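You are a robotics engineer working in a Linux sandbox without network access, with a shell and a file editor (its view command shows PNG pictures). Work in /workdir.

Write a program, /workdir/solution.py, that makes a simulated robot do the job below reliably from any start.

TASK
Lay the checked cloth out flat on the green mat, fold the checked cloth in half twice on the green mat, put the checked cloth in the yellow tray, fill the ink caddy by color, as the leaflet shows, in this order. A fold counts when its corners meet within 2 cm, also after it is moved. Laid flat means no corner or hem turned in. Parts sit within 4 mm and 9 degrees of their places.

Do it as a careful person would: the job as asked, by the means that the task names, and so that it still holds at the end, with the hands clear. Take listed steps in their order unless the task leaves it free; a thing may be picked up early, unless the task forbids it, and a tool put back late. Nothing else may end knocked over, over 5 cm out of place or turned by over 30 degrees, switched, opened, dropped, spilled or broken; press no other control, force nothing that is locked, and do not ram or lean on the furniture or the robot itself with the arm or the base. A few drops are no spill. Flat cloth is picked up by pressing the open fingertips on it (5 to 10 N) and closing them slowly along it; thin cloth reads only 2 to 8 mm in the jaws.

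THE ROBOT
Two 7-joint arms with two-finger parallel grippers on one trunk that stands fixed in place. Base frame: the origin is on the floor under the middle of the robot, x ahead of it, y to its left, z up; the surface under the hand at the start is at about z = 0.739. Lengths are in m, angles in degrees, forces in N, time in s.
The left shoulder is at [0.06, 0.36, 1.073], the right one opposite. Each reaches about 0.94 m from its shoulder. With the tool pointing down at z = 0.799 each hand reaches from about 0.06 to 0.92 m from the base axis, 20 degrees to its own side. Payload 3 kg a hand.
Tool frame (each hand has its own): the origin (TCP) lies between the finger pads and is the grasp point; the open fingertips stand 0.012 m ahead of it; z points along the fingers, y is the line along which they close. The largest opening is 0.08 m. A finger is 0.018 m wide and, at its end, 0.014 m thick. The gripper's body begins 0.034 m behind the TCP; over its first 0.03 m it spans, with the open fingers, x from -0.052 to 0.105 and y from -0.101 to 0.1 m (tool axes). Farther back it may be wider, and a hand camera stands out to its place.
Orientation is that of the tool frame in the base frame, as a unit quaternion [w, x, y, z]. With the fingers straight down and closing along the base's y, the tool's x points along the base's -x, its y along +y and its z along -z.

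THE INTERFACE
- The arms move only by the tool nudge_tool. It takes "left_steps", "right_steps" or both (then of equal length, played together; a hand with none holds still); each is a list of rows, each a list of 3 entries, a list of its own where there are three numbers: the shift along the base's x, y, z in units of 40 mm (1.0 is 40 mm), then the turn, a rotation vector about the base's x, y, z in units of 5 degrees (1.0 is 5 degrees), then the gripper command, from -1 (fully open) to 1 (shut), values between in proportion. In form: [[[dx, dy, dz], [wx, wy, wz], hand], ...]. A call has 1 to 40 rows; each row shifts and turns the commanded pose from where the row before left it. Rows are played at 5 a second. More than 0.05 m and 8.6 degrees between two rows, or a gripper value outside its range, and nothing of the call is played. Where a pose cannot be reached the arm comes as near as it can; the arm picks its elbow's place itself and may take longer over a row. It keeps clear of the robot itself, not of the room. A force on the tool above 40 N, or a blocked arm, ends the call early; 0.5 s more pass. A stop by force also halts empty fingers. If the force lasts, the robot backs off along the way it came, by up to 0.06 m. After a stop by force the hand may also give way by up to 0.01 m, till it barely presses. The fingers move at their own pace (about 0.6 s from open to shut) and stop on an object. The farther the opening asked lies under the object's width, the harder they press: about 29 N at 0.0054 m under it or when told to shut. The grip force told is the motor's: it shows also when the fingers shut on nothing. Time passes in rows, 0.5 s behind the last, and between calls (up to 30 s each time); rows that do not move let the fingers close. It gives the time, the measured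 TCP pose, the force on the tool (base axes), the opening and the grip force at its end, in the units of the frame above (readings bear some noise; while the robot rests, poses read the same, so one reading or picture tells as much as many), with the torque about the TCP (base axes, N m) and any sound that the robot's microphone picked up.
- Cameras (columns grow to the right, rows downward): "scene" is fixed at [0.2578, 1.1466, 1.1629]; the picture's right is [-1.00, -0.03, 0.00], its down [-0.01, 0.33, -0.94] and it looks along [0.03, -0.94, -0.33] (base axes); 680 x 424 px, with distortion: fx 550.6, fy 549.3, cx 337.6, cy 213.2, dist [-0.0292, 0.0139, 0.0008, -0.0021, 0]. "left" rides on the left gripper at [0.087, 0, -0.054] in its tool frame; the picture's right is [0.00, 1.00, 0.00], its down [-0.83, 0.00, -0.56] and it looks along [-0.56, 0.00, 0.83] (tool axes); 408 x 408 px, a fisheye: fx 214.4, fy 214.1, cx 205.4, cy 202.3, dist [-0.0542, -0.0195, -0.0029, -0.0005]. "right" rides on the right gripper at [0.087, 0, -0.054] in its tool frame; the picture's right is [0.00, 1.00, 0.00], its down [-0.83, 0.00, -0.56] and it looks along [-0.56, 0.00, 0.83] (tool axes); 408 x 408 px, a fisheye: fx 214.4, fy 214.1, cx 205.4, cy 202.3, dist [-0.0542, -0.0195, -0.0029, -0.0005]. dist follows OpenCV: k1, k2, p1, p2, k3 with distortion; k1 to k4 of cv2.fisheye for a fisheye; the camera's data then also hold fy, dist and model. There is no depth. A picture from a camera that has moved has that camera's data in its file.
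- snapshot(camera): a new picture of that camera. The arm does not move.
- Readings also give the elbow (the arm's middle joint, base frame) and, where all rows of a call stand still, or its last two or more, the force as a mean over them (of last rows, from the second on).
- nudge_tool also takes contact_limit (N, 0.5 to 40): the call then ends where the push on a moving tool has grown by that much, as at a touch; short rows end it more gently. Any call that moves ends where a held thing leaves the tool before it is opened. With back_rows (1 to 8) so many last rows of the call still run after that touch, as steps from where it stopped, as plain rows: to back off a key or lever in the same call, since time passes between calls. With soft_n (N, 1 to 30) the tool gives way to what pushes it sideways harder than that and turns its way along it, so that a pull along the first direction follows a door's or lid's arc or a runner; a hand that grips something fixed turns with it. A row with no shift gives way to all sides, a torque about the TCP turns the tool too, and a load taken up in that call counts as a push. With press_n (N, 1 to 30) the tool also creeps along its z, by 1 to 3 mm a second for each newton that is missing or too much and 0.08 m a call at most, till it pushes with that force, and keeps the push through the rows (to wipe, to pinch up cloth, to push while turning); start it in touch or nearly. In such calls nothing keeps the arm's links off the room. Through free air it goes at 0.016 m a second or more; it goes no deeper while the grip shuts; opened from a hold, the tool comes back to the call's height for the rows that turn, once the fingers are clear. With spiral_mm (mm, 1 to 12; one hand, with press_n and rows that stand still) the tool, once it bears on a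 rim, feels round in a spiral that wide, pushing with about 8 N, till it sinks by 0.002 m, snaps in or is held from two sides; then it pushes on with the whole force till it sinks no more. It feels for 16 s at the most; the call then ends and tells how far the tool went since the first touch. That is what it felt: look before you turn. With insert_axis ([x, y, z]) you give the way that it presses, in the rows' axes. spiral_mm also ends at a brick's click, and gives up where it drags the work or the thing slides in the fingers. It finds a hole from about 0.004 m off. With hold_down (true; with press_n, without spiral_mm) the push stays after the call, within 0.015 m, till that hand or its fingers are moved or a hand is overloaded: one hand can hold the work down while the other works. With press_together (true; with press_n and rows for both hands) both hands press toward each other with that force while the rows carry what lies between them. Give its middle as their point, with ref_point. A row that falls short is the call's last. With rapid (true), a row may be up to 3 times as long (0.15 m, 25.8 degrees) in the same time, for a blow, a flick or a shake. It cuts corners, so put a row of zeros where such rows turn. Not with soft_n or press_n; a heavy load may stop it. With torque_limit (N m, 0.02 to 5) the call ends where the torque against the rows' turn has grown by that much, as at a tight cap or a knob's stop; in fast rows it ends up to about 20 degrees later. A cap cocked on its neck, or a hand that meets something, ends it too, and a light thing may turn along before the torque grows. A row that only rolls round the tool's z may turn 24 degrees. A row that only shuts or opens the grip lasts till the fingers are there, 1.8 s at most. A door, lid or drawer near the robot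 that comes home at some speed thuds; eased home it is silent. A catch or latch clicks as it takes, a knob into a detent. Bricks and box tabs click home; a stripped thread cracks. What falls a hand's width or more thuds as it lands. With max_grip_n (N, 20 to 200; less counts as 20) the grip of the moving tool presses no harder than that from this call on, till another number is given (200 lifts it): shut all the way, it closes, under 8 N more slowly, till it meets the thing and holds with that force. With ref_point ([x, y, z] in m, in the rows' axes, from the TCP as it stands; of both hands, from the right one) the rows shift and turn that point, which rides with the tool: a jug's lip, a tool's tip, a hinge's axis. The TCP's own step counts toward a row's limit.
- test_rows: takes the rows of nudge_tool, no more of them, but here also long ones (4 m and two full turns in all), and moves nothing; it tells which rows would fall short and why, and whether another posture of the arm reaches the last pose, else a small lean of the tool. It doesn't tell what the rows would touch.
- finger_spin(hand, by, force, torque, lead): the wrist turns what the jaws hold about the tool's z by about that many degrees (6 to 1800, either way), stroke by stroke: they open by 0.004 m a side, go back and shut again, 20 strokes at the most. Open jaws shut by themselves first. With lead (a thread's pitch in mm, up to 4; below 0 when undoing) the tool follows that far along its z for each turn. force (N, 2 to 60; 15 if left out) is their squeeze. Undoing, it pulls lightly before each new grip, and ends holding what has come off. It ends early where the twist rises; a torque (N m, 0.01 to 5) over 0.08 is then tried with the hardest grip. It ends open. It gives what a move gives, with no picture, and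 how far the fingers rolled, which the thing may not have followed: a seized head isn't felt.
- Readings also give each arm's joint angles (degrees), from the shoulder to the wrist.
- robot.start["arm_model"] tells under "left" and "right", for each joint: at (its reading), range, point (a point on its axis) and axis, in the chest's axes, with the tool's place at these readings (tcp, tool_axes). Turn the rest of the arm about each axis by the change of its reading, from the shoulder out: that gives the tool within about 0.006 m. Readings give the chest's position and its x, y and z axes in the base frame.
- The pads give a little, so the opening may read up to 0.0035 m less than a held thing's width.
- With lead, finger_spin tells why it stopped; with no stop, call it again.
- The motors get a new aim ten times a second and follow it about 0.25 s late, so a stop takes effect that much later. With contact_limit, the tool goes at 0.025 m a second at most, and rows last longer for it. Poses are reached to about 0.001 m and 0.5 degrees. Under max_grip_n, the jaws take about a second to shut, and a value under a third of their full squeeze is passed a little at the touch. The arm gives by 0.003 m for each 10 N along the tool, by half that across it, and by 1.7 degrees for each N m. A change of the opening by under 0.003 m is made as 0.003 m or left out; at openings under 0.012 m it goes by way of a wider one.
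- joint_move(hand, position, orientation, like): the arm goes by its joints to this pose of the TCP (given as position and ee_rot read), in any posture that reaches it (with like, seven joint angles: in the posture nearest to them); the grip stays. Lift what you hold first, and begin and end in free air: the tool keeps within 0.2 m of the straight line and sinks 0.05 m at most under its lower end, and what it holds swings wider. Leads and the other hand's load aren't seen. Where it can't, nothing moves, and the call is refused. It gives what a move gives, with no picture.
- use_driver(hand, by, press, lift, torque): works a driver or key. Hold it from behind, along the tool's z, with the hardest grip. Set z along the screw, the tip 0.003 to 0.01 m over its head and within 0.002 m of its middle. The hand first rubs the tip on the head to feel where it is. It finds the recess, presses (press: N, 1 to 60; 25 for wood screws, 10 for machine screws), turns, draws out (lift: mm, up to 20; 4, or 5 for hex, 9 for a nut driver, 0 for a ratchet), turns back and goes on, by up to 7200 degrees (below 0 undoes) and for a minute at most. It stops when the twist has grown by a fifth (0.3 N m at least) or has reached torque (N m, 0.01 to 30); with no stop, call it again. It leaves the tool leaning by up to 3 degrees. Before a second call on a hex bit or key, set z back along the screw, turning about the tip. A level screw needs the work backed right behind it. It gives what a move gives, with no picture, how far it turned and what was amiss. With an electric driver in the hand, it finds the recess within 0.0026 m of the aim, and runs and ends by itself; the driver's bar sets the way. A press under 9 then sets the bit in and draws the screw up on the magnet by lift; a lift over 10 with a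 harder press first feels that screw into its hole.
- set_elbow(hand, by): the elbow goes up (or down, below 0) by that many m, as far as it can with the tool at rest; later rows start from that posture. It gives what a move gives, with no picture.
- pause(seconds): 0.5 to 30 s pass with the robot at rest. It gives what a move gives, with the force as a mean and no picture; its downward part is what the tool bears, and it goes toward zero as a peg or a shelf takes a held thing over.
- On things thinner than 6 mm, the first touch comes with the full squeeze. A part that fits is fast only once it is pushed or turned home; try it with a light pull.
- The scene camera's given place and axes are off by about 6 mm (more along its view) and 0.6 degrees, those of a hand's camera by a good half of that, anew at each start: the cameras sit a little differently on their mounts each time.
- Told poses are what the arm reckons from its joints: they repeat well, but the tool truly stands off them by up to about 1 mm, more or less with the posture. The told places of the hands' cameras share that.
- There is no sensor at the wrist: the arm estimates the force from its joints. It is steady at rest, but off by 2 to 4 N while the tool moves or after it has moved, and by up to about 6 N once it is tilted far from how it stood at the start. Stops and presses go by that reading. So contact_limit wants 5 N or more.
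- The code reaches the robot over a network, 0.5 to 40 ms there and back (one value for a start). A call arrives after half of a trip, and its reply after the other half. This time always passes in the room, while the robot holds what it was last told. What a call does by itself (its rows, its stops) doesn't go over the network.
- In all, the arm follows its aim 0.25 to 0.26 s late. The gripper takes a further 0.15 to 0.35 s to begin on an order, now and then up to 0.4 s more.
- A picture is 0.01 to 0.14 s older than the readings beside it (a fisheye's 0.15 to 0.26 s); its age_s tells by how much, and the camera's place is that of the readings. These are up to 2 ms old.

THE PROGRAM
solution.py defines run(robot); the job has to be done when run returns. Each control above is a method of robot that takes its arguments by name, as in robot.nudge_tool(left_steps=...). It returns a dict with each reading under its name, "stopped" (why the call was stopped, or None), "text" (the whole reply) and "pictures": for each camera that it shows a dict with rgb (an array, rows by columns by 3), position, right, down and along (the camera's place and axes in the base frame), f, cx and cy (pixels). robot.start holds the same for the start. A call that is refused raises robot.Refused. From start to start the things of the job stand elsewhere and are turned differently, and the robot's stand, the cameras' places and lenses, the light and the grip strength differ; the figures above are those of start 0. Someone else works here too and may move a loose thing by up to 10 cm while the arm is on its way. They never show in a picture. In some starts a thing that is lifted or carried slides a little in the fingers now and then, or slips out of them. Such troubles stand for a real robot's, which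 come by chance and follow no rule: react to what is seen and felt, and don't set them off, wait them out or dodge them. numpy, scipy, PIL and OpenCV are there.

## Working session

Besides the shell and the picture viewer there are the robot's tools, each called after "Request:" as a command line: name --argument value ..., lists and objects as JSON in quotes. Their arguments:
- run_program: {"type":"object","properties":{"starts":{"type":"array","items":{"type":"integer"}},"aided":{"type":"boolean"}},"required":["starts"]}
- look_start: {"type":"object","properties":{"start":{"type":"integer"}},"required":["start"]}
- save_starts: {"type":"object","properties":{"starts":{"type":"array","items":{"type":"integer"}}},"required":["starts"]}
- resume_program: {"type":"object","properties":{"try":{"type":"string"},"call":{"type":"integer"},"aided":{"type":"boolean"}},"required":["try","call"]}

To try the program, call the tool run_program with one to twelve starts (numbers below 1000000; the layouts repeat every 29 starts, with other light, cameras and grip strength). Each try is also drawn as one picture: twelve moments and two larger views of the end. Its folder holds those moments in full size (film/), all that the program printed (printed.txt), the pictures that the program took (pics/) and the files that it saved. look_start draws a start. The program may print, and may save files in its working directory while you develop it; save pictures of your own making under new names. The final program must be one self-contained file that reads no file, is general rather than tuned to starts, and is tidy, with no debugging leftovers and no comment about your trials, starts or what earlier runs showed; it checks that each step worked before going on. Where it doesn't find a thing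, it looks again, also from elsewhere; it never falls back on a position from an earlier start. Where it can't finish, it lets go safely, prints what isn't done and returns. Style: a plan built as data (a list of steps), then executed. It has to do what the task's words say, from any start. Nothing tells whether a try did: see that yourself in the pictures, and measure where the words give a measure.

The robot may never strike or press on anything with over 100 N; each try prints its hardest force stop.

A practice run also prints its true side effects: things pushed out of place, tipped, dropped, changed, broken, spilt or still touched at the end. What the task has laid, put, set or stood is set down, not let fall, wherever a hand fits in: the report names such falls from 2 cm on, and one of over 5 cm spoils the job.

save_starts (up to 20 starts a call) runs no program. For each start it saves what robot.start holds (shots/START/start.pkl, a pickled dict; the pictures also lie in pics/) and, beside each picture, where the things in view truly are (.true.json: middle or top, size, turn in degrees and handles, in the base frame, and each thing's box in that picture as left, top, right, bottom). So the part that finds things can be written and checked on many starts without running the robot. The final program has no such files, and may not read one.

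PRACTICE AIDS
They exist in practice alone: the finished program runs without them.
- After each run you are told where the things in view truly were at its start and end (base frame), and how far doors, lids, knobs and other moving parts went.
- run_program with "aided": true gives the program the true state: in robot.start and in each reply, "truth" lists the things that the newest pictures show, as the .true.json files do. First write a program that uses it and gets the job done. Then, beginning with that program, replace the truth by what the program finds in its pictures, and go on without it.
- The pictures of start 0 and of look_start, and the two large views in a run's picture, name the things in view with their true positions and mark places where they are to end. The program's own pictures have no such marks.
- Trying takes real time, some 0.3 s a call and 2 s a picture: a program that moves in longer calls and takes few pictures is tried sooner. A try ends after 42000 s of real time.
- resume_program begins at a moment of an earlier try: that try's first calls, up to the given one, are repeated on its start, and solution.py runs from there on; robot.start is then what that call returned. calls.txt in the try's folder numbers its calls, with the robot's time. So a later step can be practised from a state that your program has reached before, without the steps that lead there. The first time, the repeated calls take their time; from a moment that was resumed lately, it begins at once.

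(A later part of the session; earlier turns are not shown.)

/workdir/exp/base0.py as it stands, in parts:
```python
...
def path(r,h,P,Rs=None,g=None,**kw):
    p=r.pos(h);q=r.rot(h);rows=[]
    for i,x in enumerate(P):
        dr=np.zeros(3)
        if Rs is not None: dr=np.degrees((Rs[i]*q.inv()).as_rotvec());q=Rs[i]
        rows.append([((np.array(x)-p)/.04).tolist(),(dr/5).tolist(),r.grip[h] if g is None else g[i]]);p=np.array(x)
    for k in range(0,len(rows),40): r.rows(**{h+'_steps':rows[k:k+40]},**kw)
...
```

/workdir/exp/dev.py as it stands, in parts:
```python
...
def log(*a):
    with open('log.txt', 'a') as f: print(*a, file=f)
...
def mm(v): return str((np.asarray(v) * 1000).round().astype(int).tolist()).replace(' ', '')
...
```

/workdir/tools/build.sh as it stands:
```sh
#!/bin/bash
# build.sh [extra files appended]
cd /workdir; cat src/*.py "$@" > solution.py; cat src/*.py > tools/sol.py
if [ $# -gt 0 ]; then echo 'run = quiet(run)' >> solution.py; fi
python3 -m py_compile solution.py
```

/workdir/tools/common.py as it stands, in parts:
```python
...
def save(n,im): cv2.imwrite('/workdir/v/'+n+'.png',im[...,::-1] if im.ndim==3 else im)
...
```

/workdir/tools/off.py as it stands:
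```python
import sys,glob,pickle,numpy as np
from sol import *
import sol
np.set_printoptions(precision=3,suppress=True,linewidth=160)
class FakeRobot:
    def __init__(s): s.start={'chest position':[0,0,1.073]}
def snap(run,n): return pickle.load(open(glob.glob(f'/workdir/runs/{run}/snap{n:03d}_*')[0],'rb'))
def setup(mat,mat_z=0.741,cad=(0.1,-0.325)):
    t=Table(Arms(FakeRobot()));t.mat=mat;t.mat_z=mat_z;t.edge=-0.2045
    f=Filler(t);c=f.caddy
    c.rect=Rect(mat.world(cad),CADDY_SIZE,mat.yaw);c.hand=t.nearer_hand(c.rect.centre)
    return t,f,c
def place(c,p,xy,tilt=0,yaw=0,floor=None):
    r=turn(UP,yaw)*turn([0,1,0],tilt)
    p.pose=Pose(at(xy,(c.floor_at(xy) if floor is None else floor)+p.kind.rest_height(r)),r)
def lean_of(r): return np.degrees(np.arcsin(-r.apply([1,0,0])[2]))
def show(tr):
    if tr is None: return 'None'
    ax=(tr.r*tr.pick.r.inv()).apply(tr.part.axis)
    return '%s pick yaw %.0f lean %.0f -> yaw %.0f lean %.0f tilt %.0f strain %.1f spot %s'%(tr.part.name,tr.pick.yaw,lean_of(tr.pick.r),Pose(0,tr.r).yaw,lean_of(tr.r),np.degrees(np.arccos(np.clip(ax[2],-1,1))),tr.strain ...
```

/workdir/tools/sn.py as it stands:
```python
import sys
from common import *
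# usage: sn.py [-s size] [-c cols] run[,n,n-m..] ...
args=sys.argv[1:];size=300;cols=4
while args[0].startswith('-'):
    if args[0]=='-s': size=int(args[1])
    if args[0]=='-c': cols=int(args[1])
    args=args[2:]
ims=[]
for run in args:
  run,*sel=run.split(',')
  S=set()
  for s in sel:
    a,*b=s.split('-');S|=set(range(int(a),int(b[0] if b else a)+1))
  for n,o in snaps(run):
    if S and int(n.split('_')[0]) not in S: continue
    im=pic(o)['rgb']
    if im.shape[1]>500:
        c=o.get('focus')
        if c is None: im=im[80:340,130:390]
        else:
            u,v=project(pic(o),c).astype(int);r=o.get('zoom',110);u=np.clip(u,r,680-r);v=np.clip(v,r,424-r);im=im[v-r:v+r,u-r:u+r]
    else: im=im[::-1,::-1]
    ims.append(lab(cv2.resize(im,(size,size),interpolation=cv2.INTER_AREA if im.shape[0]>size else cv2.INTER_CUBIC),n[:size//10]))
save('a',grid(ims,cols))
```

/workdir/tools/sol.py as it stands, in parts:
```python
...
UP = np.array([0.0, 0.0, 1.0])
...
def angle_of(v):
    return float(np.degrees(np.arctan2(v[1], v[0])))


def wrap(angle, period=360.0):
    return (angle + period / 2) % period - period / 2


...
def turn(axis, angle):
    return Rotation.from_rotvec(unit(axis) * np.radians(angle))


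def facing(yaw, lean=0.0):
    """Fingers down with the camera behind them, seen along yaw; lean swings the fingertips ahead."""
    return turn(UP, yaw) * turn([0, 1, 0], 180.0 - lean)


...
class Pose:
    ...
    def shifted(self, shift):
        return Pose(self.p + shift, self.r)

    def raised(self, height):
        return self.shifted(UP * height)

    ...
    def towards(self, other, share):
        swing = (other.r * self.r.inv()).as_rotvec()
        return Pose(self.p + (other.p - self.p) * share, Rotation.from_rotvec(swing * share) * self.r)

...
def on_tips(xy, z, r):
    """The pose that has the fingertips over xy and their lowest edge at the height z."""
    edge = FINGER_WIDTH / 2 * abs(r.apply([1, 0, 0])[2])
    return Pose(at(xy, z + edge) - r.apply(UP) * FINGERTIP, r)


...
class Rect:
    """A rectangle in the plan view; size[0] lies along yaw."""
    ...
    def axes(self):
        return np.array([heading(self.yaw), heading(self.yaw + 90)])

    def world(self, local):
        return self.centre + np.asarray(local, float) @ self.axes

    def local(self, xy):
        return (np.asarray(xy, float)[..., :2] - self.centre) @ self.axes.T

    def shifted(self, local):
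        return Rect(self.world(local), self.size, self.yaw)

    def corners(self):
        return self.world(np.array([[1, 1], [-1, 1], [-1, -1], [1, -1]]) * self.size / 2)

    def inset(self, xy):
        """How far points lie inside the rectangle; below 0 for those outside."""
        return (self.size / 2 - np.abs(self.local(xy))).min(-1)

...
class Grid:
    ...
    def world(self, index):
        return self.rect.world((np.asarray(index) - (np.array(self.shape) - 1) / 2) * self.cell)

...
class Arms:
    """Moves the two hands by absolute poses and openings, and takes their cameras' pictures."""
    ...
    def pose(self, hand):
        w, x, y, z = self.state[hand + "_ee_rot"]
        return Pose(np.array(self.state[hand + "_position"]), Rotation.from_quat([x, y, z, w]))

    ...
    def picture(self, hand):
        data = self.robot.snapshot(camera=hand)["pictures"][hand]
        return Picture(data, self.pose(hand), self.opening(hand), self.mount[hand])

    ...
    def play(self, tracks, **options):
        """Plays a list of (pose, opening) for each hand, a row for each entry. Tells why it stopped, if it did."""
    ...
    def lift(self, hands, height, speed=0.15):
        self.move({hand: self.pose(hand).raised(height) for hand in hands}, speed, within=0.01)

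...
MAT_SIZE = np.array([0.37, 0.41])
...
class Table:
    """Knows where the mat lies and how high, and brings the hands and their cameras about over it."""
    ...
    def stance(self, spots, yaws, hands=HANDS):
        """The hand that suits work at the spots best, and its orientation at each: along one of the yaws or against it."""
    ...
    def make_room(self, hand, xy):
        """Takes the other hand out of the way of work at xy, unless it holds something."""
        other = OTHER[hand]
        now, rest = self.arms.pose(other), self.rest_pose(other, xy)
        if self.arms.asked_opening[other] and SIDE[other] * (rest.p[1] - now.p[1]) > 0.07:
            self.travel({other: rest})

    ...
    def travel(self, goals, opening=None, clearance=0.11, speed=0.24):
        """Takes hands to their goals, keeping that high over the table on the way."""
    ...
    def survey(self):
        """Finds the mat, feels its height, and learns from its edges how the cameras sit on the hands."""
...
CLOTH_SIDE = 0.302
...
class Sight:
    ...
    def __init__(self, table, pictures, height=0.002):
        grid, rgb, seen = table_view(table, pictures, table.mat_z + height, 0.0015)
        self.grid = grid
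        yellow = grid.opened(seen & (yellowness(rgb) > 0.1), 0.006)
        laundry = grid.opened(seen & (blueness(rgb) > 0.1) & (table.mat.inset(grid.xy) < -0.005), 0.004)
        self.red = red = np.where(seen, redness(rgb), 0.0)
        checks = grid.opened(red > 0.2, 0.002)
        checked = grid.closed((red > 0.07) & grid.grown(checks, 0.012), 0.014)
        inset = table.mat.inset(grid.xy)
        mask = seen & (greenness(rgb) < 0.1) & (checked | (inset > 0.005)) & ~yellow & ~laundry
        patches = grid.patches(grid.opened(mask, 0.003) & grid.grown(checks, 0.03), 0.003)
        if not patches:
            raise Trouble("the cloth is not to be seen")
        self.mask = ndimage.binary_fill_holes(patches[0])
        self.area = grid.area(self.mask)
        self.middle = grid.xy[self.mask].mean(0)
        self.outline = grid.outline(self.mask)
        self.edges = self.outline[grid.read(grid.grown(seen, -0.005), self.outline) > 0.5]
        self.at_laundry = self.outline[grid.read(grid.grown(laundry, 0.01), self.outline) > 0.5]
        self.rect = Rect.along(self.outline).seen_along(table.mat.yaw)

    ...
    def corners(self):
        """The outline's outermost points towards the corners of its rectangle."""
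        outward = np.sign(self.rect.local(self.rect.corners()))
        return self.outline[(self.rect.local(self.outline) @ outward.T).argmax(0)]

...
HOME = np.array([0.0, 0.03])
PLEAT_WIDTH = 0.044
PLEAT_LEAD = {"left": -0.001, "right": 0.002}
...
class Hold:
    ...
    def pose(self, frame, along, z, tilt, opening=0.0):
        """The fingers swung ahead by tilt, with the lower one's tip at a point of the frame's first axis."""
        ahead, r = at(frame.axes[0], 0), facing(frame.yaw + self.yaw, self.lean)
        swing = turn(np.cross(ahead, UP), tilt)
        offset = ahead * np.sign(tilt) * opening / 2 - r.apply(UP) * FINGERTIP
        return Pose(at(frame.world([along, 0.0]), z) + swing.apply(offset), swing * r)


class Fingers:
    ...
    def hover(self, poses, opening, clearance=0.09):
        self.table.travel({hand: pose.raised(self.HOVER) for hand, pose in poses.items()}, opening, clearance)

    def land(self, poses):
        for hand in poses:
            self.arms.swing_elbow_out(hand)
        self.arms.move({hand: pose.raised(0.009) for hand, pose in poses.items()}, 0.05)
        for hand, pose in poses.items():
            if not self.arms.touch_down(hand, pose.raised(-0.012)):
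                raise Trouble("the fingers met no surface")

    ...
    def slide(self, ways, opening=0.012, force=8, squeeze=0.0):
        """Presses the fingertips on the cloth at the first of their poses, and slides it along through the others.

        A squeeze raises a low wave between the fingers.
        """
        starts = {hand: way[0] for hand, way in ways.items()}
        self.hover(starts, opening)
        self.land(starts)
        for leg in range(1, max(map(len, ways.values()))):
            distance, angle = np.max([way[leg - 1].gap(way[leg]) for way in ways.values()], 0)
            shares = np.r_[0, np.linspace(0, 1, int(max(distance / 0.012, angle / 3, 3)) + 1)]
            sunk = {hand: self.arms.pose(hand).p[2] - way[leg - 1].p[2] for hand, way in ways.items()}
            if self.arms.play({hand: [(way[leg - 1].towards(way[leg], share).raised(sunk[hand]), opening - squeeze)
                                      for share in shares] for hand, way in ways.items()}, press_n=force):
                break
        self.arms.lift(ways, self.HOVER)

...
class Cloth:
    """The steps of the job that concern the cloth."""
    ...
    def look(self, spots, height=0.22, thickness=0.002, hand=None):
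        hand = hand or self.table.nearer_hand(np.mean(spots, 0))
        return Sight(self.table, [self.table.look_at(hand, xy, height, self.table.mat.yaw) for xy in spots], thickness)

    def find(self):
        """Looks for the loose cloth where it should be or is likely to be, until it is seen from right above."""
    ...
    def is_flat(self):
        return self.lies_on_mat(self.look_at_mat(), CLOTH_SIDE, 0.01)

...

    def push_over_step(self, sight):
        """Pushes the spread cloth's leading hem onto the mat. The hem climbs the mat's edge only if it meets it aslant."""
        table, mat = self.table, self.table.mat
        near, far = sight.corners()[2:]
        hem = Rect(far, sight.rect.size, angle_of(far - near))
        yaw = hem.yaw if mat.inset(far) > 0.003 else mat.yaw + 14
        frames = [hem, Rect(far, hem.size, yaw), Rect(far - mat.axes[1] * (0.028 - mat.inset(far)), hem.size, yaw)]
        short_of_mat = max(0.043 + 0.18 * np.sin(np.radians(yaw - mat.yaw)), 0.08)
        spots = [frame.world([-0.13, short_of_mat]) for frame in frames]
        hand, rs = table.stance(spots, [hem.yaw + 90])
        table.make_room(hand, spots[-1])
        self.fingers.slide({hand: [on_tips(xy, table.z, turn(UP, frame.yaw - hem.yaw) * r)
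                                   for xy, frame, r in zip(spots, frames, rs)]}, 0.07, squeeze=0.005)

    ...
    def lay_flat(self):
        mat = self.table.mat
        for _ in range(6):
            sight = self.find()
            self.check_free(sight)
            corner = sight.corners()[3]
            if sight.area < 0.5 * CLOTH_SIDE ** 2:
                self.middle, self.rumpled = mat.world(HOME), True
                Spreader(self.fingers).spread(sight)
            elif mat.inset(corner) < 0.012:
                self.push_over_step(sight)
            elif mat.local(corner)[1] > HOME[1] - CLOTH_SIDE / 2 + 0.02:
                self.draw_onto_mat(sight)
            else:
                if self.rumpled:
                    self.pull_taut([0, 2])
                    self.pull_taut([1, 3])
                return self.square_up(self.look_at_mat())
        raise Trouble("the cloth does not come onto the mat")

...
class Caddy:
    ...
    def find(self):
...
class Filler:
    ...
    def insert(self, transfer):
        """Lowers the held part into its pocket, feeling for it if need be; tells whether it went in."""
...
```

```bash
cd /workdir && ls -d runs/11[0-6]_* | tr '\n' ' ' | sed 's/runs\///g; s/_start/:/g'; echo; cat exp/e70.py | head -40; for r in 111_start22 112_start22 112_start51 114_start22 115_start22; do echo $r; grep "press_n" runs/$r/moves.txt | head -3 | cut -c1-175; done; for b in src_bak_1200 src_bak_1240 src_bak_1340; do grep -c push_over_step $b/66_steps.py; done
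```

```text
110:27 111:13 111:22 111:25 112:22 112:24 112:51 112:53 113:11 113:123 113:13 113:19 113:22 113:23 113:24 113:25 113:26 113:27 113:3 113:6 114:22 115:22 116:123 116:22 116:25 116:26 116:3 116:51 116:53 116:80 
for _n in ('fold_again','stow'): watch(Cloth,_n)
def rib(c,tip,middle,W=0.046,D=0.044):
    t,a,f=c.table,c.arms,c.fingers
    inward=unit(middle-tip);spot=tip+D*inward
    hand,rs=t.stance([spot],[angle_of(inward)]);r=rs[0]
    if not is_clear(t,on_tips(spot,t.mat_z,r)): r=turn(UP,180)*r;log('flip',t.shortfall(hand,[spot],r))
    t.make_room(hand,spot);p={hand:on_tips(spot,t.mat_z,r)}
    f.hover(p,W);f.pinch(p,W);a.picture(hand)
    f.land(p)
    a.play({hand:[(a.pose(hand),o) for o in np.arange(0.012,W+0.012,0.005)]},press_n=5)
    a.lift([hand],0.03);a.picture(hand);hrep(t,'rib')
def is_clear(t,pose):
    corners=pose.p+pose.r.apply(BODY_CORNERS);x,y=t.mat.local(corners).T;z=corners[:,2]-t.z
    return (x-z/LEAFLET_SLOPE).max()<0.185 and not np.any((y<-0.21)&(z<0.07))
def run(robot):
    a=Arms(robot);t=Table(a);t.survey();c=Cloth(t)
    hrep(t,'begin');shape(t,'begin')
    s=c.look_at_mat()
    for k in (1,2): rib(c,s.corners()[k],s.middle)
    shape(t,'ribbed');c.look_at_mat()
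    c.fold_once();c.fold_again();c.stow()
111_start22
57.9 44 run.push._w.slide {'press_n': 5} ('left', 7, array([0.5642, 0.2213, 0.7585]), array([0.5645, 0.2216, 0.7584]), '0.5', 0.07, 0.1, [0.2, 2.5, 3.7], [-11.1, 34.1, 22.4, 1
112_start22
58.0 42 <module>._w.run.push {'press_n': 5} ('left', 7, array([0.5299, 0.2802, 0.7588]), array([0.5302, 0.2808, 0.7585]), '0.4', 0.0663, 0.2, [0.8, 1.4, 2.1], [-13.5, 28.8, 18
60.3 49 <module>._w.run.push {'press_n': 5} ('left', 8, array([0.5361, 0.2246, 0.7585]), array([0.536 , 0.2265, 0.7586]), '0.2', 0.0663, 0.2, [0.5, 6.1, 4.4], [-7.4, 30.5, 18.
62.0 53 <module>._w.run.push {'press_n': 5} ('left', 6, array([0.5448, 0.2203, 0.7586]), array([0.5448, 0.2194, 0.7583]), '0.3', 0.07, 0.0, [-1.4, 5.1, 4.8], [-8.3, 31.8, 20.1
112_start51
58.8 44 <module>._w.run.push {'press_n': 5} ('left', 7, array([0.5307, 0.2802, 0.7589]), array([0.5311, 0.2802, 0.7584]), '0.2', 0.0649, 0.1, [1.1, 0.7, 3.4], [-16.1, 29.4, 20
60.9 51 <module>._w.run.push {'press_n': 5} ('left', 8, array([0.5369, 0.2247, 0.7584]), array([0.5364, 0.2255, 0.7586]), '0.2', 0.0649, 0.1, [-0.1, 5.1, 7.7], [-10.0, 31.1, 2
62.6 55 <module>._w.run.push {'press_n': 5} ('left', 6, array([0.5456, 0.2203, 0.7586]), array([0.5456, 0.2192, 0.7584]), '0.2', 0.07, 0.0, [-0.1, 3.0, 3.4], [-11.4, 32.5, 22.
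114_start22
154.1 142 _w.run._w.slide {'press_n': 5} ('left', 7, array([0.741 , 0.1718, 0.7606]), array([0.7414, 0.17  , 0.7606]), '0.4', 0.0119, 0.0, [0.1, -1.4, 5.0], [7.5, 53.4, 9.7, 8
115_start22
148.8 20 _w.run._w.slide {'press_n': 5} ('right', 5, array([ 0.7539, -0.0676,  0.7619]), array([ 0.7533, -0.0682,  0.7615]), '0.3', 0.0119, 0.1, [-3.0, -1.6, 5.3], [15.2, 62.3grep: src_bak_1200/66_steps.py: No such file or directory
grep: src_bak_1240/66_steps.py: No such file or directory
grep: src_bak_1340/66_steps.py: No such file or directory
```

```bash
cd /workdir && grep -n snapshot runs/126_start254/calls.txt | sed -n 11,14p; cat exp/devc.py | head -40; cat exp/e47.py; cat > exp/e78.py <<'E'
def stepped(c,sight,ang=14,along=-0.13,short=None,squeeze=0.005,opening=0.07,watch=True):
    t,a,f=c.table,c.arms,c.fingers;mat=t.mat
    near,far=sight.corners()[2:]
    hem=Rect(far,sight.rect.size,angle_of(far-near));yaw=mat.yaw+ang
    frames=[hem,Rect(far,hem.size,yaw),Rect(far-mat.axes[1]*(0.028-mat.inset(far)),hem.size,yaw)]
    short=short or max(0.043+0.18*np.sin(np.radians(ang)),0.08)
    spots=[fr.world([along,short]) for fr in frames]
    hand,rs=t.stance(spots,[hem.yaw+90])
    way=[on_tips(xy,t.z,turn(UP,fr.yaw-hem.yaw)*r) for xy,fr,r in zip(spots,frames,rs)]
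    r=facing(mat.yaw+90,15)
    t.travel({'right':on_tips(mat.world([-0.11,0.115]),t.mat_z+0.012,r)},0.08)
    f.hover({hand:way[0]},opening);f.land({hand:way[0]});a.picture('right')
    for leg,n in ((1,4),(2,7)):
        for k in range(n):
            sunk=a.pose(hand).p[2]-way[0].p[2]
            a.play({hand:[(way[leg-1].towards(way[leg],s/n).raised(sunk),opening-squeeze) for s in (k,k+0.5,k+1)]},press_n=8,hold_down=True)
            a.picture('right')
    a.lift([hand],0.03)
def run(robot):
    a=Arms(robot);t=Table(a);t.survey();c=Cloth(t)
    stepped(c,c.find())
E
tools/build.sh exp/dev.py exp/e78.py
```

```text
29:29 45.7 s snapshot
31:31 48.3 s snapshot
39:39 60.1 s snapshot
42:42 64.5 s snapshot
PRESS=8
_ch=Cloth.choose_hold
def _c(self,*a):
    r=_ch(self,*a);log('   hold',r[0].hand,r[0].yaw,r[0].lean,'%.2f'%r[1],r[2]);return r
Cloth.choose_hold=_c
_to=Fingers.take_overhang
def _t(self,hold,*a):
    try: return _to(self,hold,*a)
    finally: self.arms.picture(hold.hand);log('   tilt %.0f'%np.degrees(np.arccos(-self.arms.pose(hold.hand).r.apply(UP)[2])))
Fingers.take_overhang=_t
def rep(a,tag):
    scene(a,tag,quietly=True);log('%.0f'%a.state['clock'],'c%d'%_CALLS[0],'#%d'%_N[0],tag,fold_report(),'top %.0f'%(1000*(TRUTH['checked cloth']['top_z']-a.tab.mat_z)))
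def d_press(t,f,xy,yaw,force,rows=10,opening=0.0,floor=None,to=None,hands=HANDS):
    a=t.arms; floor=t.mat_z if floor is None else floor
    hand,rs=t.stance([xy]+([to] if to is not None else []),[yaw],hands); r=rs[0]
    t.make_room(hand,xy)
    p={hand:on_tips(xy,floor,r)}
    f.hover(p,opening);f.land(p)
    s=a.pose(hand); d=at(to-xy,0) if to is not None else np.zeros(3)
    a.play({hand:[(Pose(s.p+d*k,r),opening) for k in np.r_[0,np.linspace(0,1,rows)]]},press_n=force,insert_axis=[0,0,-1])
    rep(a,'  down')
    a.lift([hand],0.04)
class _S:
    def smooth(self, start, end, floor, hands=HANDS):
        """Smooths the cloth from start to end, in strokes of one finger while the other holds it down."""
        ahead, length = unit(end - start), np.linalg.norm(end - start) - FINGER_THICKNESS
        strokes = int(np.ceil(length / FULL_OPENING))
        stride = length / strokes
        spots = [start + ahead * (FINGER_THICKNESS / 2 + stride * k) for k in range(strokes)]
        hand, rs = self.table.stance([xy + ahead * stride / 4 for xy in spots], [angle_of(ahead) + 90], hands)
        self.table.make_room(hand, min(start, end, key=lambda xy: SIDE[hand] * xy[1]))
        for xy, r in zip(spots, rs):
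            pose = {hand: on_tips(xy, floor, r)}
            self.hover(pose, 0.002, 0.09 if xy is spots[0] else 0.0)
            self.land(pose)
            self.arms.play({hand: [(self.arms.pose(hand).shifted(at(ahead, 0) * opening / 2), opening)
                                   for opening in np.linspace(0.01, stride, 9)]}, press_n=PRESS, insert_axis=[0, 0, -1])
            self.arms.lift([hand], self.HOVER)

Fingers.smooth=_S.smooth
_print=print
def print(*a,**k):
    if 'file' in k: return _print(*a,**k)
    log('>>',*a)
    if not a[0].startswith('Done'): _print(*a)
for _n in ('fold_again','stow'): watch(Cloth,_n)
```

Request:
resume_program --try "126_start254" --call 31 --aided true

```text
start 254: the program ran to its end; ended at 76 s after 32 calls; force stops 0; side effects: none; picture: runs/137_start254/film.png
truly, at the start (base frame, m): checked cloth middle [0.555, 0.382, 0.74], its own corners [[0.46, 0.546, 0.683], [0.44, 0.245, 0.683], [0.686, 0.223, 0.746], [0.701, 0.505, 0.785]], 84% lying open; green mat top [0.638, -0.007, 0.747], turned -94.0 degrees; yellow tray top [0.858, 0.319, 0.749], turned -96.0 degrees; pink ink cube middle [0.549, -0.447, 0.755], turned -91.0 degrees; pink dauber middle [0.523, -0.394, 0.771], turned -88.0 degrees; pink ink refill middle [0.522, -0.336, 0.775], turned 89.0 degrees; yellow ink cube middle [0.47, -0.362, 0.755], turned -87.0 degrees; yellow dauber middle [0.472, -0.306, 0.771], turned 57.0 degrees; yellow ink refill middle [0.589, -0.343, 0.775], turned 35.0 degrees; blue ink cube middle [0.468, -0.233, 0.755], turned 143.0 degrees; blue dauber middle [0.531, -0.281, 0.771], turned 110.0 degrees; blue ink refill middle [0.58, -0.226, 0.775], turned -64.0 degrees; oak ink caddy middle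 [0.711, -0.338, 0.756], turned -94.0 degrees; yellow tray middle [0.858, 0.319, 0.759], turned -96.0 degrees
truly, at the end (base frame, m): checked cloth middle [0.522, 0.292, 0.732], its own corners [[0.449, 0.405, 0.615], [0.433, 0.127, 0.693], [0.671, 0.199, 0.746], [0.625, 0.463, 0.746]], 69% lying open; green mat top [0.638, -0.007, 0.747], turned -94.0 degrees; yellow tray top [0.858, 0.319, 0.749], turned -96.0 degrees; pink ink cube middle [0.549, -0.447, 0.755], turned -91.0 degrees; pink dauber middle [0.523, -0.394, 0.771], turned -88.0 degrees; pink ink refill middle [0.522, -0.336, 0.775], turned 89.0 degrees; yellow ink cube middle [0.47, -0.362, 0.755], turned -87.0 degrees; yellow dauber middle [0.472, -0.306, 0.771], turned 57.0 degrees; yellow ink refill middle [0.589, -0.343, 0.775], turned 35.0 degrees; blue ink cube middle [0.468, -0.233, 0.755], turned 143.0 degrees; blue dauber middle [0.531, -0.281, 0.771], turned 110.0 degrees; blue ink refill middle [0.58, -0.226, 0.775], turned -64.0 degrees; yellow tray middle [0.858, 0.319, 0.759], turned -96.0 degrees; folded blue baby t-shirt middle [0.671, 0.58, 0.754]; folded blue baby t-shirt middle [0.677, 0.586, 0.773]
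```

```bash
cd /workdir/tools && cat > crop.py <<'E'
from off import *
from PIL import Image
run=sys.argv[1];box=eval(sys.argv[2]);z=float(sys.argv[3]);cols=int(sys.argv[4]);ns=list(eval(sys.argv[5]))
w,h=int((box[2]-box[0])*z),int((box[3]-box[1])*z)
im=Image.new('RGB',(w*cols,h*((len(ns)+cols-1)//cols)))
for k,n in enumerate(ns):
    rgb=list(snap(run,n)['pictures'].values())[0]['rgb']
    im.paste(Image.fromarray(np.asarray(rgb,np.uint8)[::-1,::-1]).crop(box).resize((w,h),Image.LANCZOS),(k%cols*w,k//cols*h))
im.save('/workdir/v/a.png')
E
python3 crop.py 137_start254 "(10,100,398,230)" 1.3 3 "range(2,14)"
```

```text
(no output)
```

View /workdir/v/a.png

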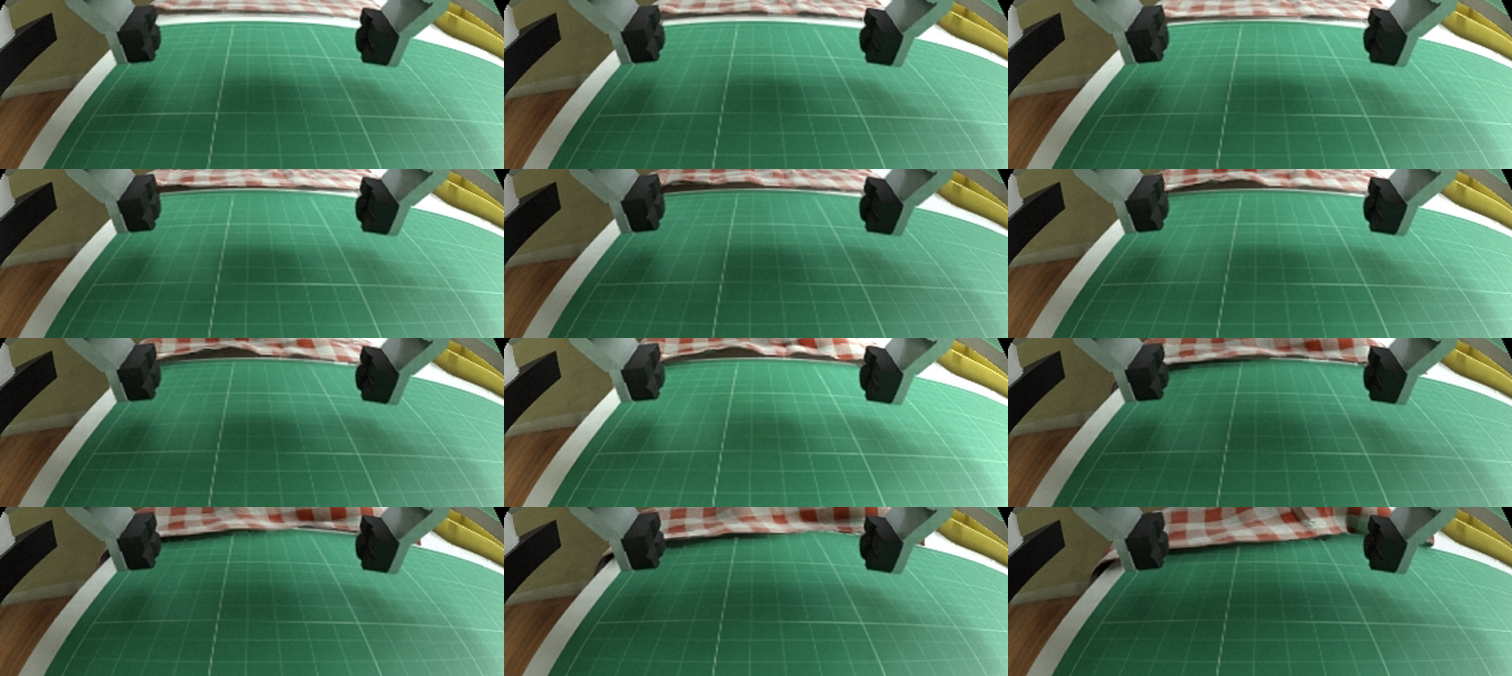

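```bash
cd /workdir/tools && python3 crop.py 137_start254 "(80,55,360,150)" 2.7 2 "[6,7,8,9,10,11,12,13]"
```

```text
(no output)
```

View /workdir/v/a.png

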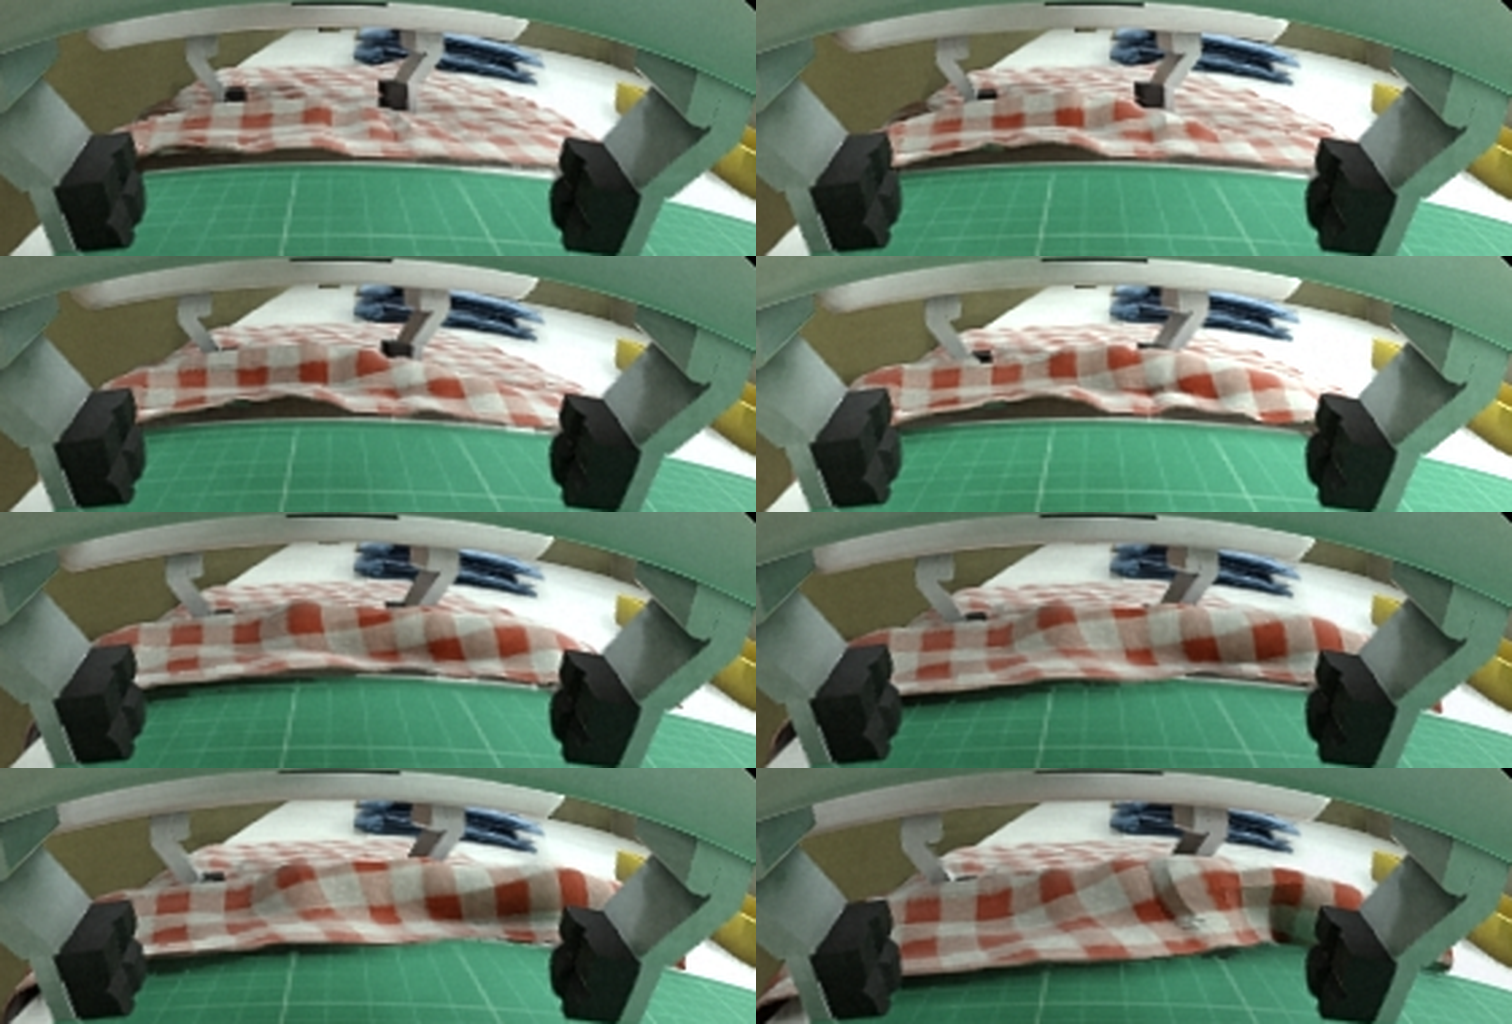

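```bash
cd /workdir && cat > exp/e79.py <<'E'
def gaps(t,s):
    l=t.mat.local(s.outline);l=l[l[:,1]<0.3]
    return [int(1000*(l[abs(l[:,0]-x)<0.004,1].min(initial=0.304)-0.205)) for x in (-0.18,-0.16,-0.14,-0.12,-0.1,-0.05,0)]
def begin(c,sight,ang=13,along=-0.13,short=0.0865,squeeze=0.005,opening=0.07,dx=0.0,back=0.0,undo=True):
    t,a,f=c.table,c.arms,c.fingers;mat=t.mat
    near,far=sight.corners()[2:]
    hem=Rect(far,sight.rect.size,angle_of(far-near));yaw=mat.yaw+ang
    g=mat.world([mat.local(far)[0]+dx,0.205+(mat.local(far)[0]+dx+0.185)*np.tan(np.radians(ang))-0.014])
    frames=[hem]+([Rect(far+mat.axes[0]*(dx+back),hem.size,hem.yaw)] if dx or back else [])+[Rect(g,hem.size,yaw)]
    spots=[fr.world([along,short]) for fr in frames]
    hand,rs=t.stance(spots,[hem.yaw+90])
    way=[on_tips(xy,t.z,turn(UP,fr.yaw-hem.yaw)*r) for xy,fr,r in zip(spots,frames,rs)]
    f.slide({hand:way},opening,squeeze=squeeze)
    s=c.look([mat.world([-0.07,0.25])],0.25);log(dict(ang=ang,along=along,short=short,sq=squeeze,op=opening,dx=dx,back=back),gaps(t,sight),'->',gaps(t,s),'#',_N[0])
    if undo: f.slide({hand:[way[-1],way[0]]},opening-squeeze,squeeze=-squeeze)
def run(robot):
    a=Arms(robot);t=Table(a);t.survey();c=Cloth(t)
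    for v in (dict(),dict(squeeze=0),dict(squeeze=0,along=-0.07),dict(squeeze=0,along=-0.07,short=0.05),dict(squeeze=0,dx=0.02),dict(squeeze=0,along=-0.07,back=0.02),dict(along=-0.16,short=0.05),dict(squeeze=0.012),dict()):
        begin(c,c.find(),**v)
E
tools/build.sh exp/dev.py exp/e79.py
```

```text
(no output)
```

Request:
resume_program --try "126_start254" --call 31 --aided true

```text
start 254: the program ran to its end; ended at 206 s after 114 calls; force stops 0; side effects: ink cloth on the floor; picture: runs/138_start254/film.png
truly, at the start (base frame, m): checked cloth middle [0.555, 0.382, 0.74], its own corners [[0.46, 0.546, 0.683], [0.44, 0.245, 0.683], [0.686, 0.223, 0.746], [0.701, 0.505, 0.785]], 84% lying open; green mat top [0.638, -0.007, 0.747], turned -94.0 degrees; yellow tray top [0.858, 0.319, 0.749], turned -96.0 degrees; pink ink cube middle [0.549, -0.447, 0.755], turned -91.0 degrees; pink dauber middle [0.523, -0.394, 0.771], turned -88.0 degrees; pink ink refill middle [0.522, -0.336, 0.775], turned 89.0 degrees; yellow ink cube middle [0.47, -0.362, 0.755], turned -87.0 degrees; yellow dauber middle [0.472, -0.306, 0.771], turned 57.0 degrees; yellow ink refill middle [0.589, -0.343, 0.775], turned 35.0 degrees; blue ink cube middle [0.468, -0.233, 0.755], turned 143.0 degrees; blue dauber middle [0.531, -0.281, 0.771], turned 110.0 degrees; blue ink refill middle [0.58, -0.226, 0.775], turned -64.0 degrees; oak ink caddy middle [0.711, -0.338, 0.756], turned -94.0 degrees; yellow tray middle [0.858, 0.319, 0.759], turned -96.0 degrees
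truly, at the end (base frame, m): checked cloth middle [0.454, 0.366, 0.016], its own corners [[0.488, 0.462, 0.006], [0.458, 0.211, 0.008], [0.432, 0.274, 0.024], [0.485, 0.528, 0.006]], 24% lying open; green mat top [0.638, -0.007, 0.747], turned -94.0 degrees; yellow tray top [0.858, 0.319, 0.749], turned -96.0 degrees; pink ink cube middle [0.549, -0.447, 0.755], turned -91.0 degrees; pink dauber middle [0.523, -0.394, 0.771], turned -88.0 degrees; pink ink refill middle [0.522, -0.336, 0.775], turned 89.0 degrees; yellow ink cube middle [0.47, -0.362, 0.755], turned -87.0 degrees; yellow dauber middle [0.472, -0.306, 0.771], turned 57.0 degrees; yellow ink refill middle [0.589, -0.343, 0.775], turned 35.0 degrees; blue ink cube middle [0.468, -0.233, 0.755], turned 143.0 degrees; blue dauber middle [0.531, -0.281, 0.771], turned 110.0 degrees; blue ink refill middle [0.58, -0.226, 0.775], turned -64.0 degrees; yellow tray middle [0.858, 0.319, 0.759], turned -96.0 degrees; folded blue baby t-shirt middle [0.677, 0.586, 0.773]; folded blue baby t-shirt middle [0.671, 0.58, 0.754]; oak ink caddy middle [0.711, -0.338, 0.756], turned -94.0 degrees
CRASH Trouble('the cloth is not to be seen') [('begin', 2334), ('look', 1089), ('_si', 2304), ('__init__', 734)]
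```

```bash
cd /workdir && grep "^{" runs/138_start254/log.txt | tr -d "'"
```

```text
{ang: 13, along: -0.13, short: 0.0865, sq: 0.005, op: 0.07, dx: 0.0, back: 0.0} [30, 27, 26, 24, 26, 29, 29] -> [0, 0, 2, 2, 5, 15, 24] # 3
{ang: 13, along: -0.13, short: 0.0865, sq: 0, op: 0.07, dx: 0.0, back: 0.0} [21, 23, 20, 26, 21, 27, 29] -> [2, 3, 2, 2, 3, 12, 21] # 7
{ang: 13, along: -0.07, short: 0.0865, sq: 0, op: 0.07, dx: 0.0, back: 0.0} [3, 3, 5, 6, 9, 18, 23] -> [2, 2, 2, 5, 9, 18, 26] # 11
{ang: 13, along: -0.07, short: 0.05, sq: 0, op: 0.07, dx: 0.0, back: 0.0} [3, 3, 5, 6, 11, 20, 24] -> [2, 2, 2, 5, 9, 20, 26] # 15
{ang: 13, along: -0.13, short: 0.0865, sq: 0, op: 0.07, dx: 0.02, back: 0.0} [3, 3, 3, 6, 11, 20, 29] -> [0, 2, 3, 2, 5, 15, 24] # 19
```

```bash
cd /workdir && python3 - <<'E'
import sys
sys.path.insert(0,'tools'); from ed import *
sub('66','''    def push_over_step(self, sight):
        """Pushes the spread cloth's leading hem onto the mat. The hem climbs the mat's edge only if it meets it aslant."""''',
'''    def lift_over_corner(self, sight):
        """Raises a wave in the spread cloth's leading hem, and slides that over the mat's near corner."""
        table, mat, opening = self.table, self.table.mat, 0.05
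        along = table.edge + 0.008 + opening
        local = mat.local(sight.outline)
        aside = local[np.abs(local[:, 0] - along) < 0.01, 1].min()
        frames = [mat.shifted([along, aside]), Rect(mat.world([along, MAT_SIZE[1] / 2 - 0.002]), MAT_SIZE, mat.yaw + 16)]
        spots = [frame.world([-opening / 2, 0.02]) for frame in frames]
        hand, rs = table.stance(spots, [mat.yaw + 90])
        table.make_room(hand, spots[-1])
        self.fingers.slide({hand: [on_tips(xy, table.z, turn(UP, frame.yaw - mat.yaw) * r)
                                   for xy, frame, r in zip(spots, frames, rs)]}, opening, squeeze=0.006)

    def push_over_step(self, sight):
        """Pushes the rest of the leading hem onto the mat. It climbs the mat's edge only if it meets it aslant."""''')
sub('66','''            elif mat.inset(corner) < 0.012:''','''            elif mat.inset(sight.outline).max() < 0.004:
                self.lift_over_corner(sight)
            elif mat.inset(corner) < 0.012:''')
sub('60','''            shares = np.r_[0, np.linspace(''','''            shares = np.r_[np.zeros(8 if squeeze and leg == 1 else 1), np.linspace(''')
E
cat > exp/e80.py <<'E'
def gaps(t,s):
    l=t.mat.local(s.outline);l=l[l[:,1]<0.3]
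    return [int(1000*(l[abs(l[:,0]-x)<0.004,1].min(initial=0.304)-0.205)) for x in (-0.18,-0.16,-0.14,-0.12,-0.1,-0.05,0)]
_fd=Cloth.find
def _f(self):
    s=_fd(self);log('   GAPS #%d'%_N[0],gaps(self.table,s),mm(self.table.mat.local(s.corners()[[0,3]])));return s
Cloth.find=_f
E
cat > exp/e81.py <<'E'
def run(robot):
    a=Arms(robot);t=Table(a);t.survey();c=Cloth(t)
    c.lay_flat();log('   GAPS flat',c.is_flat(),_N[0])
E
tools/build.sh exp/dev.py exp/e80.py exp/e81.py
```

```text
(no output)
```

Request:
resume_program --try "126_start254" --call 31 --aided true

```text
start 254: the program ran to its end; ended at 134 s after 51 calls; force stops 0; side effects: ink cloth on the floor; picture: runs/139_start254/film.png
truly, at the start (base frame, m): checked cloth middle [0.555, 0.382, 0.74], its own corners [[0.46, 0.546, 0.683], [0.44, 0.245, 0.683], [0.686, 0.223, 0.746], [0.701, 0.505, 0.785]], 84% lying open; green mat top [0.638, -0.007, 0.747], turned -94.0 degrees; yellow tray top [0.858, 0.319, 0.749], turned -96.0 degrees; pink ink cube middle [0.549, -0.447, 0.755], turned -91.0 degrees; pink dauber middle [0.523, -0.394, 0.771], turned -88.0 degrees; pink ink refill middle [0.522, -0.336, 0.775], turned 89.0 degrees; yellow ink cube middle [0.47, -0.362, 0.755], turned -87.0 degrees; yellow dauber middle [0.472, -0.306, 0.771], turned 57.0 degrees; yellow ink refill middle [0.589, -0.343, 0.775], turned 35.0 degrees; blue ink cube middle [0.468, -0.233, 0.755], turned 143.0 degrees; blue dauber middle [0.531, -0.281, 0.771], turned 110.0 degrees; blue ink refill middle [0.58, -0.226, 0.775], turned -64.0 degrees; oak ink caddy middle [0.711, -0.338, 0.756], turned -94.0 degrees; yellow tray middle [0.858, 0.319, 0.759], turned -96.0 degrees
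truly, at the end (base frame, m): checked cloth middle [0.438, 0.31, 0.017], its own corners [[0.465, 0.432, 0.006], [0.475, 0.175, 0.006], [0.379, 0.242, 0.031], [0.485, 0.458, 0.006]], 23% lying open; green mat top [0.638, -0.007, 0.747], turned -94.0 degrees; yellow tray top [0.858, 0.319, 0.749], turned -96.0 degrees; pink ink cube middle [0.549, -0.447, 0.755], turned -91.0 degrees; pink dauber middle [0.523, -0.394, 0.771], turned -88.0 degrees; pink ink refill middle [0.522, -0.336, 0.775], turned 89.0 degrees; yellow ink cube middle [0.47, -0.362, 0.755], turned -87.0 degrees; yellow dauber middle [0.472, -0.306, 0.771], turned 57.0 degrees; yellow ink refill middle [0.589, -0.343, 0.775], turned 35.0 degrees; blue ink cube middle [0.468, -0.233, 0.755], turned 143.0 degrees; blue dauber middle [0.531, -0.281, 0.771], turned 110.0 degrees; blue ink refill middle [0.58, -0.226, 0.775], turned -64.0 degrees; folded blue baby t-shirt middle [0.676, 0.586, 0.771]; folded blue baby t-shirt middle [0.671, 0.58, 0.753]; yellow tray middle [0.858, 0.319, 0.759], turned -96.0 degrees; oak ink caddy middle [0.711, -0.338, 0.756], turned -94.0 degrees
CRASH Trouble('the cloth is not to be seen') [('spread', 1056), ('take_tip', 1006), ('_si', 2319), ('__init__', 734)]
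```

```bash
cd /workdir && grep "GAPS\|!!" runs/139_start254/log.txt; cd tools; python3 sn.py -s 380 -c 4 $(grep "GAPS #" ../runs/139_start254/log.txt | sed 's/.*#\([0-9]*\).*/139_start254,\1/' | sed -n 2,5p)
```

```text
   GAPS #1 [30, 27, 26, 24, 26, 29, 29] [[36,533],[26,239]]
   GAPS #3 [3, 8, 5, 5, 5, 14, 21] [[-30,519],[15,230]]
   GAPS #5 [-24, -20, -15, -11, 0, 18, 35] [[-88,521],[-3,240]]
   GAPS #8 [99, 99, 99, 99, 99, 99, 99] [[-46,653],[-40,539]]
```

View /workdir/v/a.png

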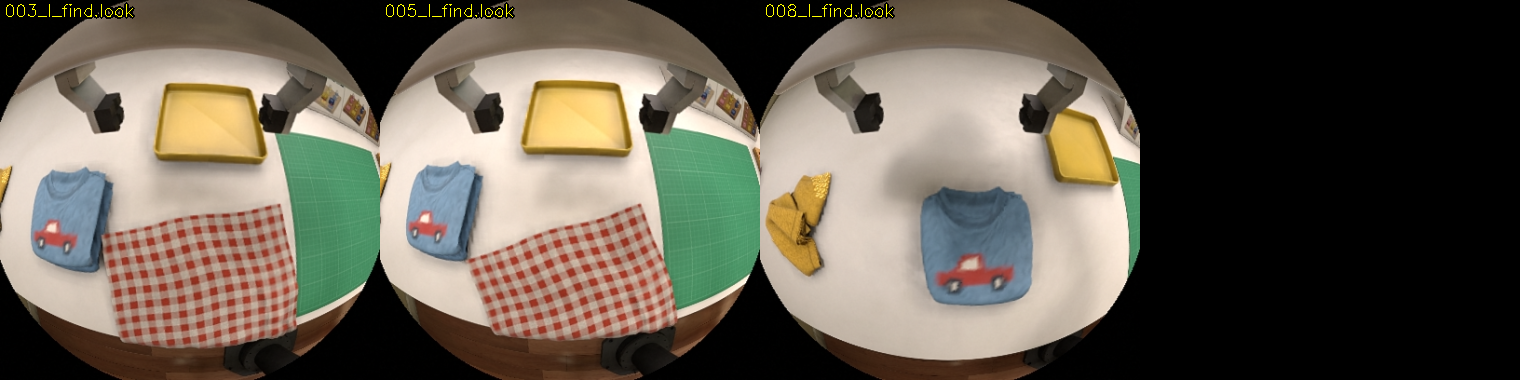

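```bash
cd /workdir && python3 - <<'E'
import sys
sys.path.insert(0,'tools'); from ed import *
fn('66','lift_over_corner','''    def lift_corner_over_step(self, sight):
        """Raises the spread cloth's far leading corner on a low wave, and slides it onto the mat."""
        table, mat = self.table, self.table.mat
        near, far = sight.corners()[2:]
        hem = Rect(far, sight.rect.size, angle_of(far - near))
        back = CLOTH_SIDE * np.sin(np.radians(wrap(hem.yaw - mat.yaw) + SLANT))
        frames = [hem, Rect(mat.world([mat.local(far)[0] - back, MAT_SIZE[1] / 2 - 0.007]), hem.size, mat.yaw - SLANT)]
        spots = [frame.world([-0.036, 0.036]) for frame in frames]
        hand, rs = table.stance(spots, [hem.yaw - 45])
        table.make_room(hand, spots[-1])
        self.fingers.slide({hand: [on_tips(xy, table.z, turn(UP, frame.yaw - hem.yaw) * r)
                                   for xy, frame, r in zip(spots, frames, rs)]}, 0.04, squeeze=0.005)
''')
sub('66','self.lift_over_corner(sight)','self.lift_corner_over_step(sight)')
sub('60','PLEAT_WIDTH = ','SLANT = 8.0\nPLEAT_WIDTH = ')
sub('50','''        self.red = red''','''        laundry = ndimage.binary_fill_holes(laundry)
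        self.red = red''')
E
tools/build.sh exp/dev.py exp/e80.py exp/e81.py
```

```text
(no output)
```

Request:
resume_program --try "126_start254" --call 31 --aided true

```text
start 254: the program ran to its end; ended at 134 s after 57 calls; force stops 0; side effects: none; picture: runs/140_start254/film.png
truly, at the start (base frame, m): checked cloth middle [0.555, 0.382, 0.74], its own corners [[0.46, 0.546, 0.683], [0.44, 0.245, 0.683], [0.686, 0.223, 0.746], [0.701, 0.505, 0.785]], 84% lying open; green mat top [0.638, -0.007, 0.747], turned -94.0 degrees; yellow tray top [0.858, 0.319, 0.749], turned -96.0 degrees; pink ink cube middle [0.549, -0.447, 0.755], turned -91.0 degrees; pink dauber middle [0.523, -0.394, 0.771], turned -88.0 degrees; pink ink refill middle [0.522, -0.336, 0.775], turned 89.0 degrees; yellow ink cube middle [0.47, -0.362, 0.755], turned -87.0 degrees; yellow dauber middle [0.472, -0.306, 0.771], turned 57.0 degrees; yellow ink refill middle [0.589, -0.343, 0.775], turned 35.0 degrees; blue ink cube middle [0.468, -0.233, 0.755], turned 143.0 degrees; blue dauber middle [0.531, -0.281, 0.771], turned 110.0 degrees; blue ink refill middle [0.58, -0.226, 0.775], turned -64.0 degrees; oak ink caddy middle [0.711, -0.338, 0.756], turned -94.0 degrees; yellow tray middle [0.858, 0.319, 0.759], turned -96.0 degrees
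truly, at the end (base frame, m): checked cloth middle [0.65, 0.023, 0.748], its own corners [[0.501, 0.187, 0.748], [0.494, -0.117, 0.748], [0.778, -0.136, 0.749], [0.803, 0.163, 0.748]], 100% lying open; green mat top [0.638, -0.007, 0.747], turned -94.0 degrees; yellow tray top [0.858, 0.319, 0.749], turned -96.0 degrees; pink ink cube middle [0.549, -0.447, 0.755], turned -91.0 degrees; pink dauber middle [0.523, -0.394, 0.771], turned -88.0 degrees; pink ink refill middle [0.522, -0.336, 0.775], turned 89.0 degrees; yellow ink cube middle [0.47, -0.362, 0.755], turned -87.0 degrees; yellow dauber middle [0.472, -0.306, 0.771], turned 57.0 degrees; yellow ink refill middle [0.589, -0.343, 0.775], turned 35.0 degrees; blue ink cube middle [0.468, -0.233, 0.755], turned 143.0 degrees; blue dauber middle [0.531, -0.281, 0.771], turned 110.0 degrees; blue ink refill middle [0.58, -0.226, 0.775], turned -64.0 degrees; ink caddy leaflet middle [0.977, -0.165, 0.877], turned -103.0 degrees; yellow tray middle [0.858, 0.319, 0.759], turned -96.0 degrees; oak ink caddy middle [0.711, -0.338, 0.756], turned -94.0 degrees
```

```bash
cd /workdir && R=140_start254; grep "GAPS\|!!" runs/$R/log.txt; cd tools; python3 sn.py -s 380 -c 4 $(grep "GAPS #" ../runs/$R/log.txt | sed "s/.*#\([0-9]*\).*/$R,\1/" | sed -n 2,5p)
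```

```text
   GAPS #1 [30, 27, 26, 24, 26, 29, 29] [[36,533],[26,239]]
   GAPS #3 [11, 14, 6, 6, 3, 5, 75] [[30,479],[-14,206]]
   GAPS #5 [15, 12, 6, 8, 3, -15, 99] [[27,470],[-34,186]]
   GAPS #7 [-362, -357, -353, -350, -347, -342, -332] [[50,173],[88,-126]]
   GAPS flat True 12
```

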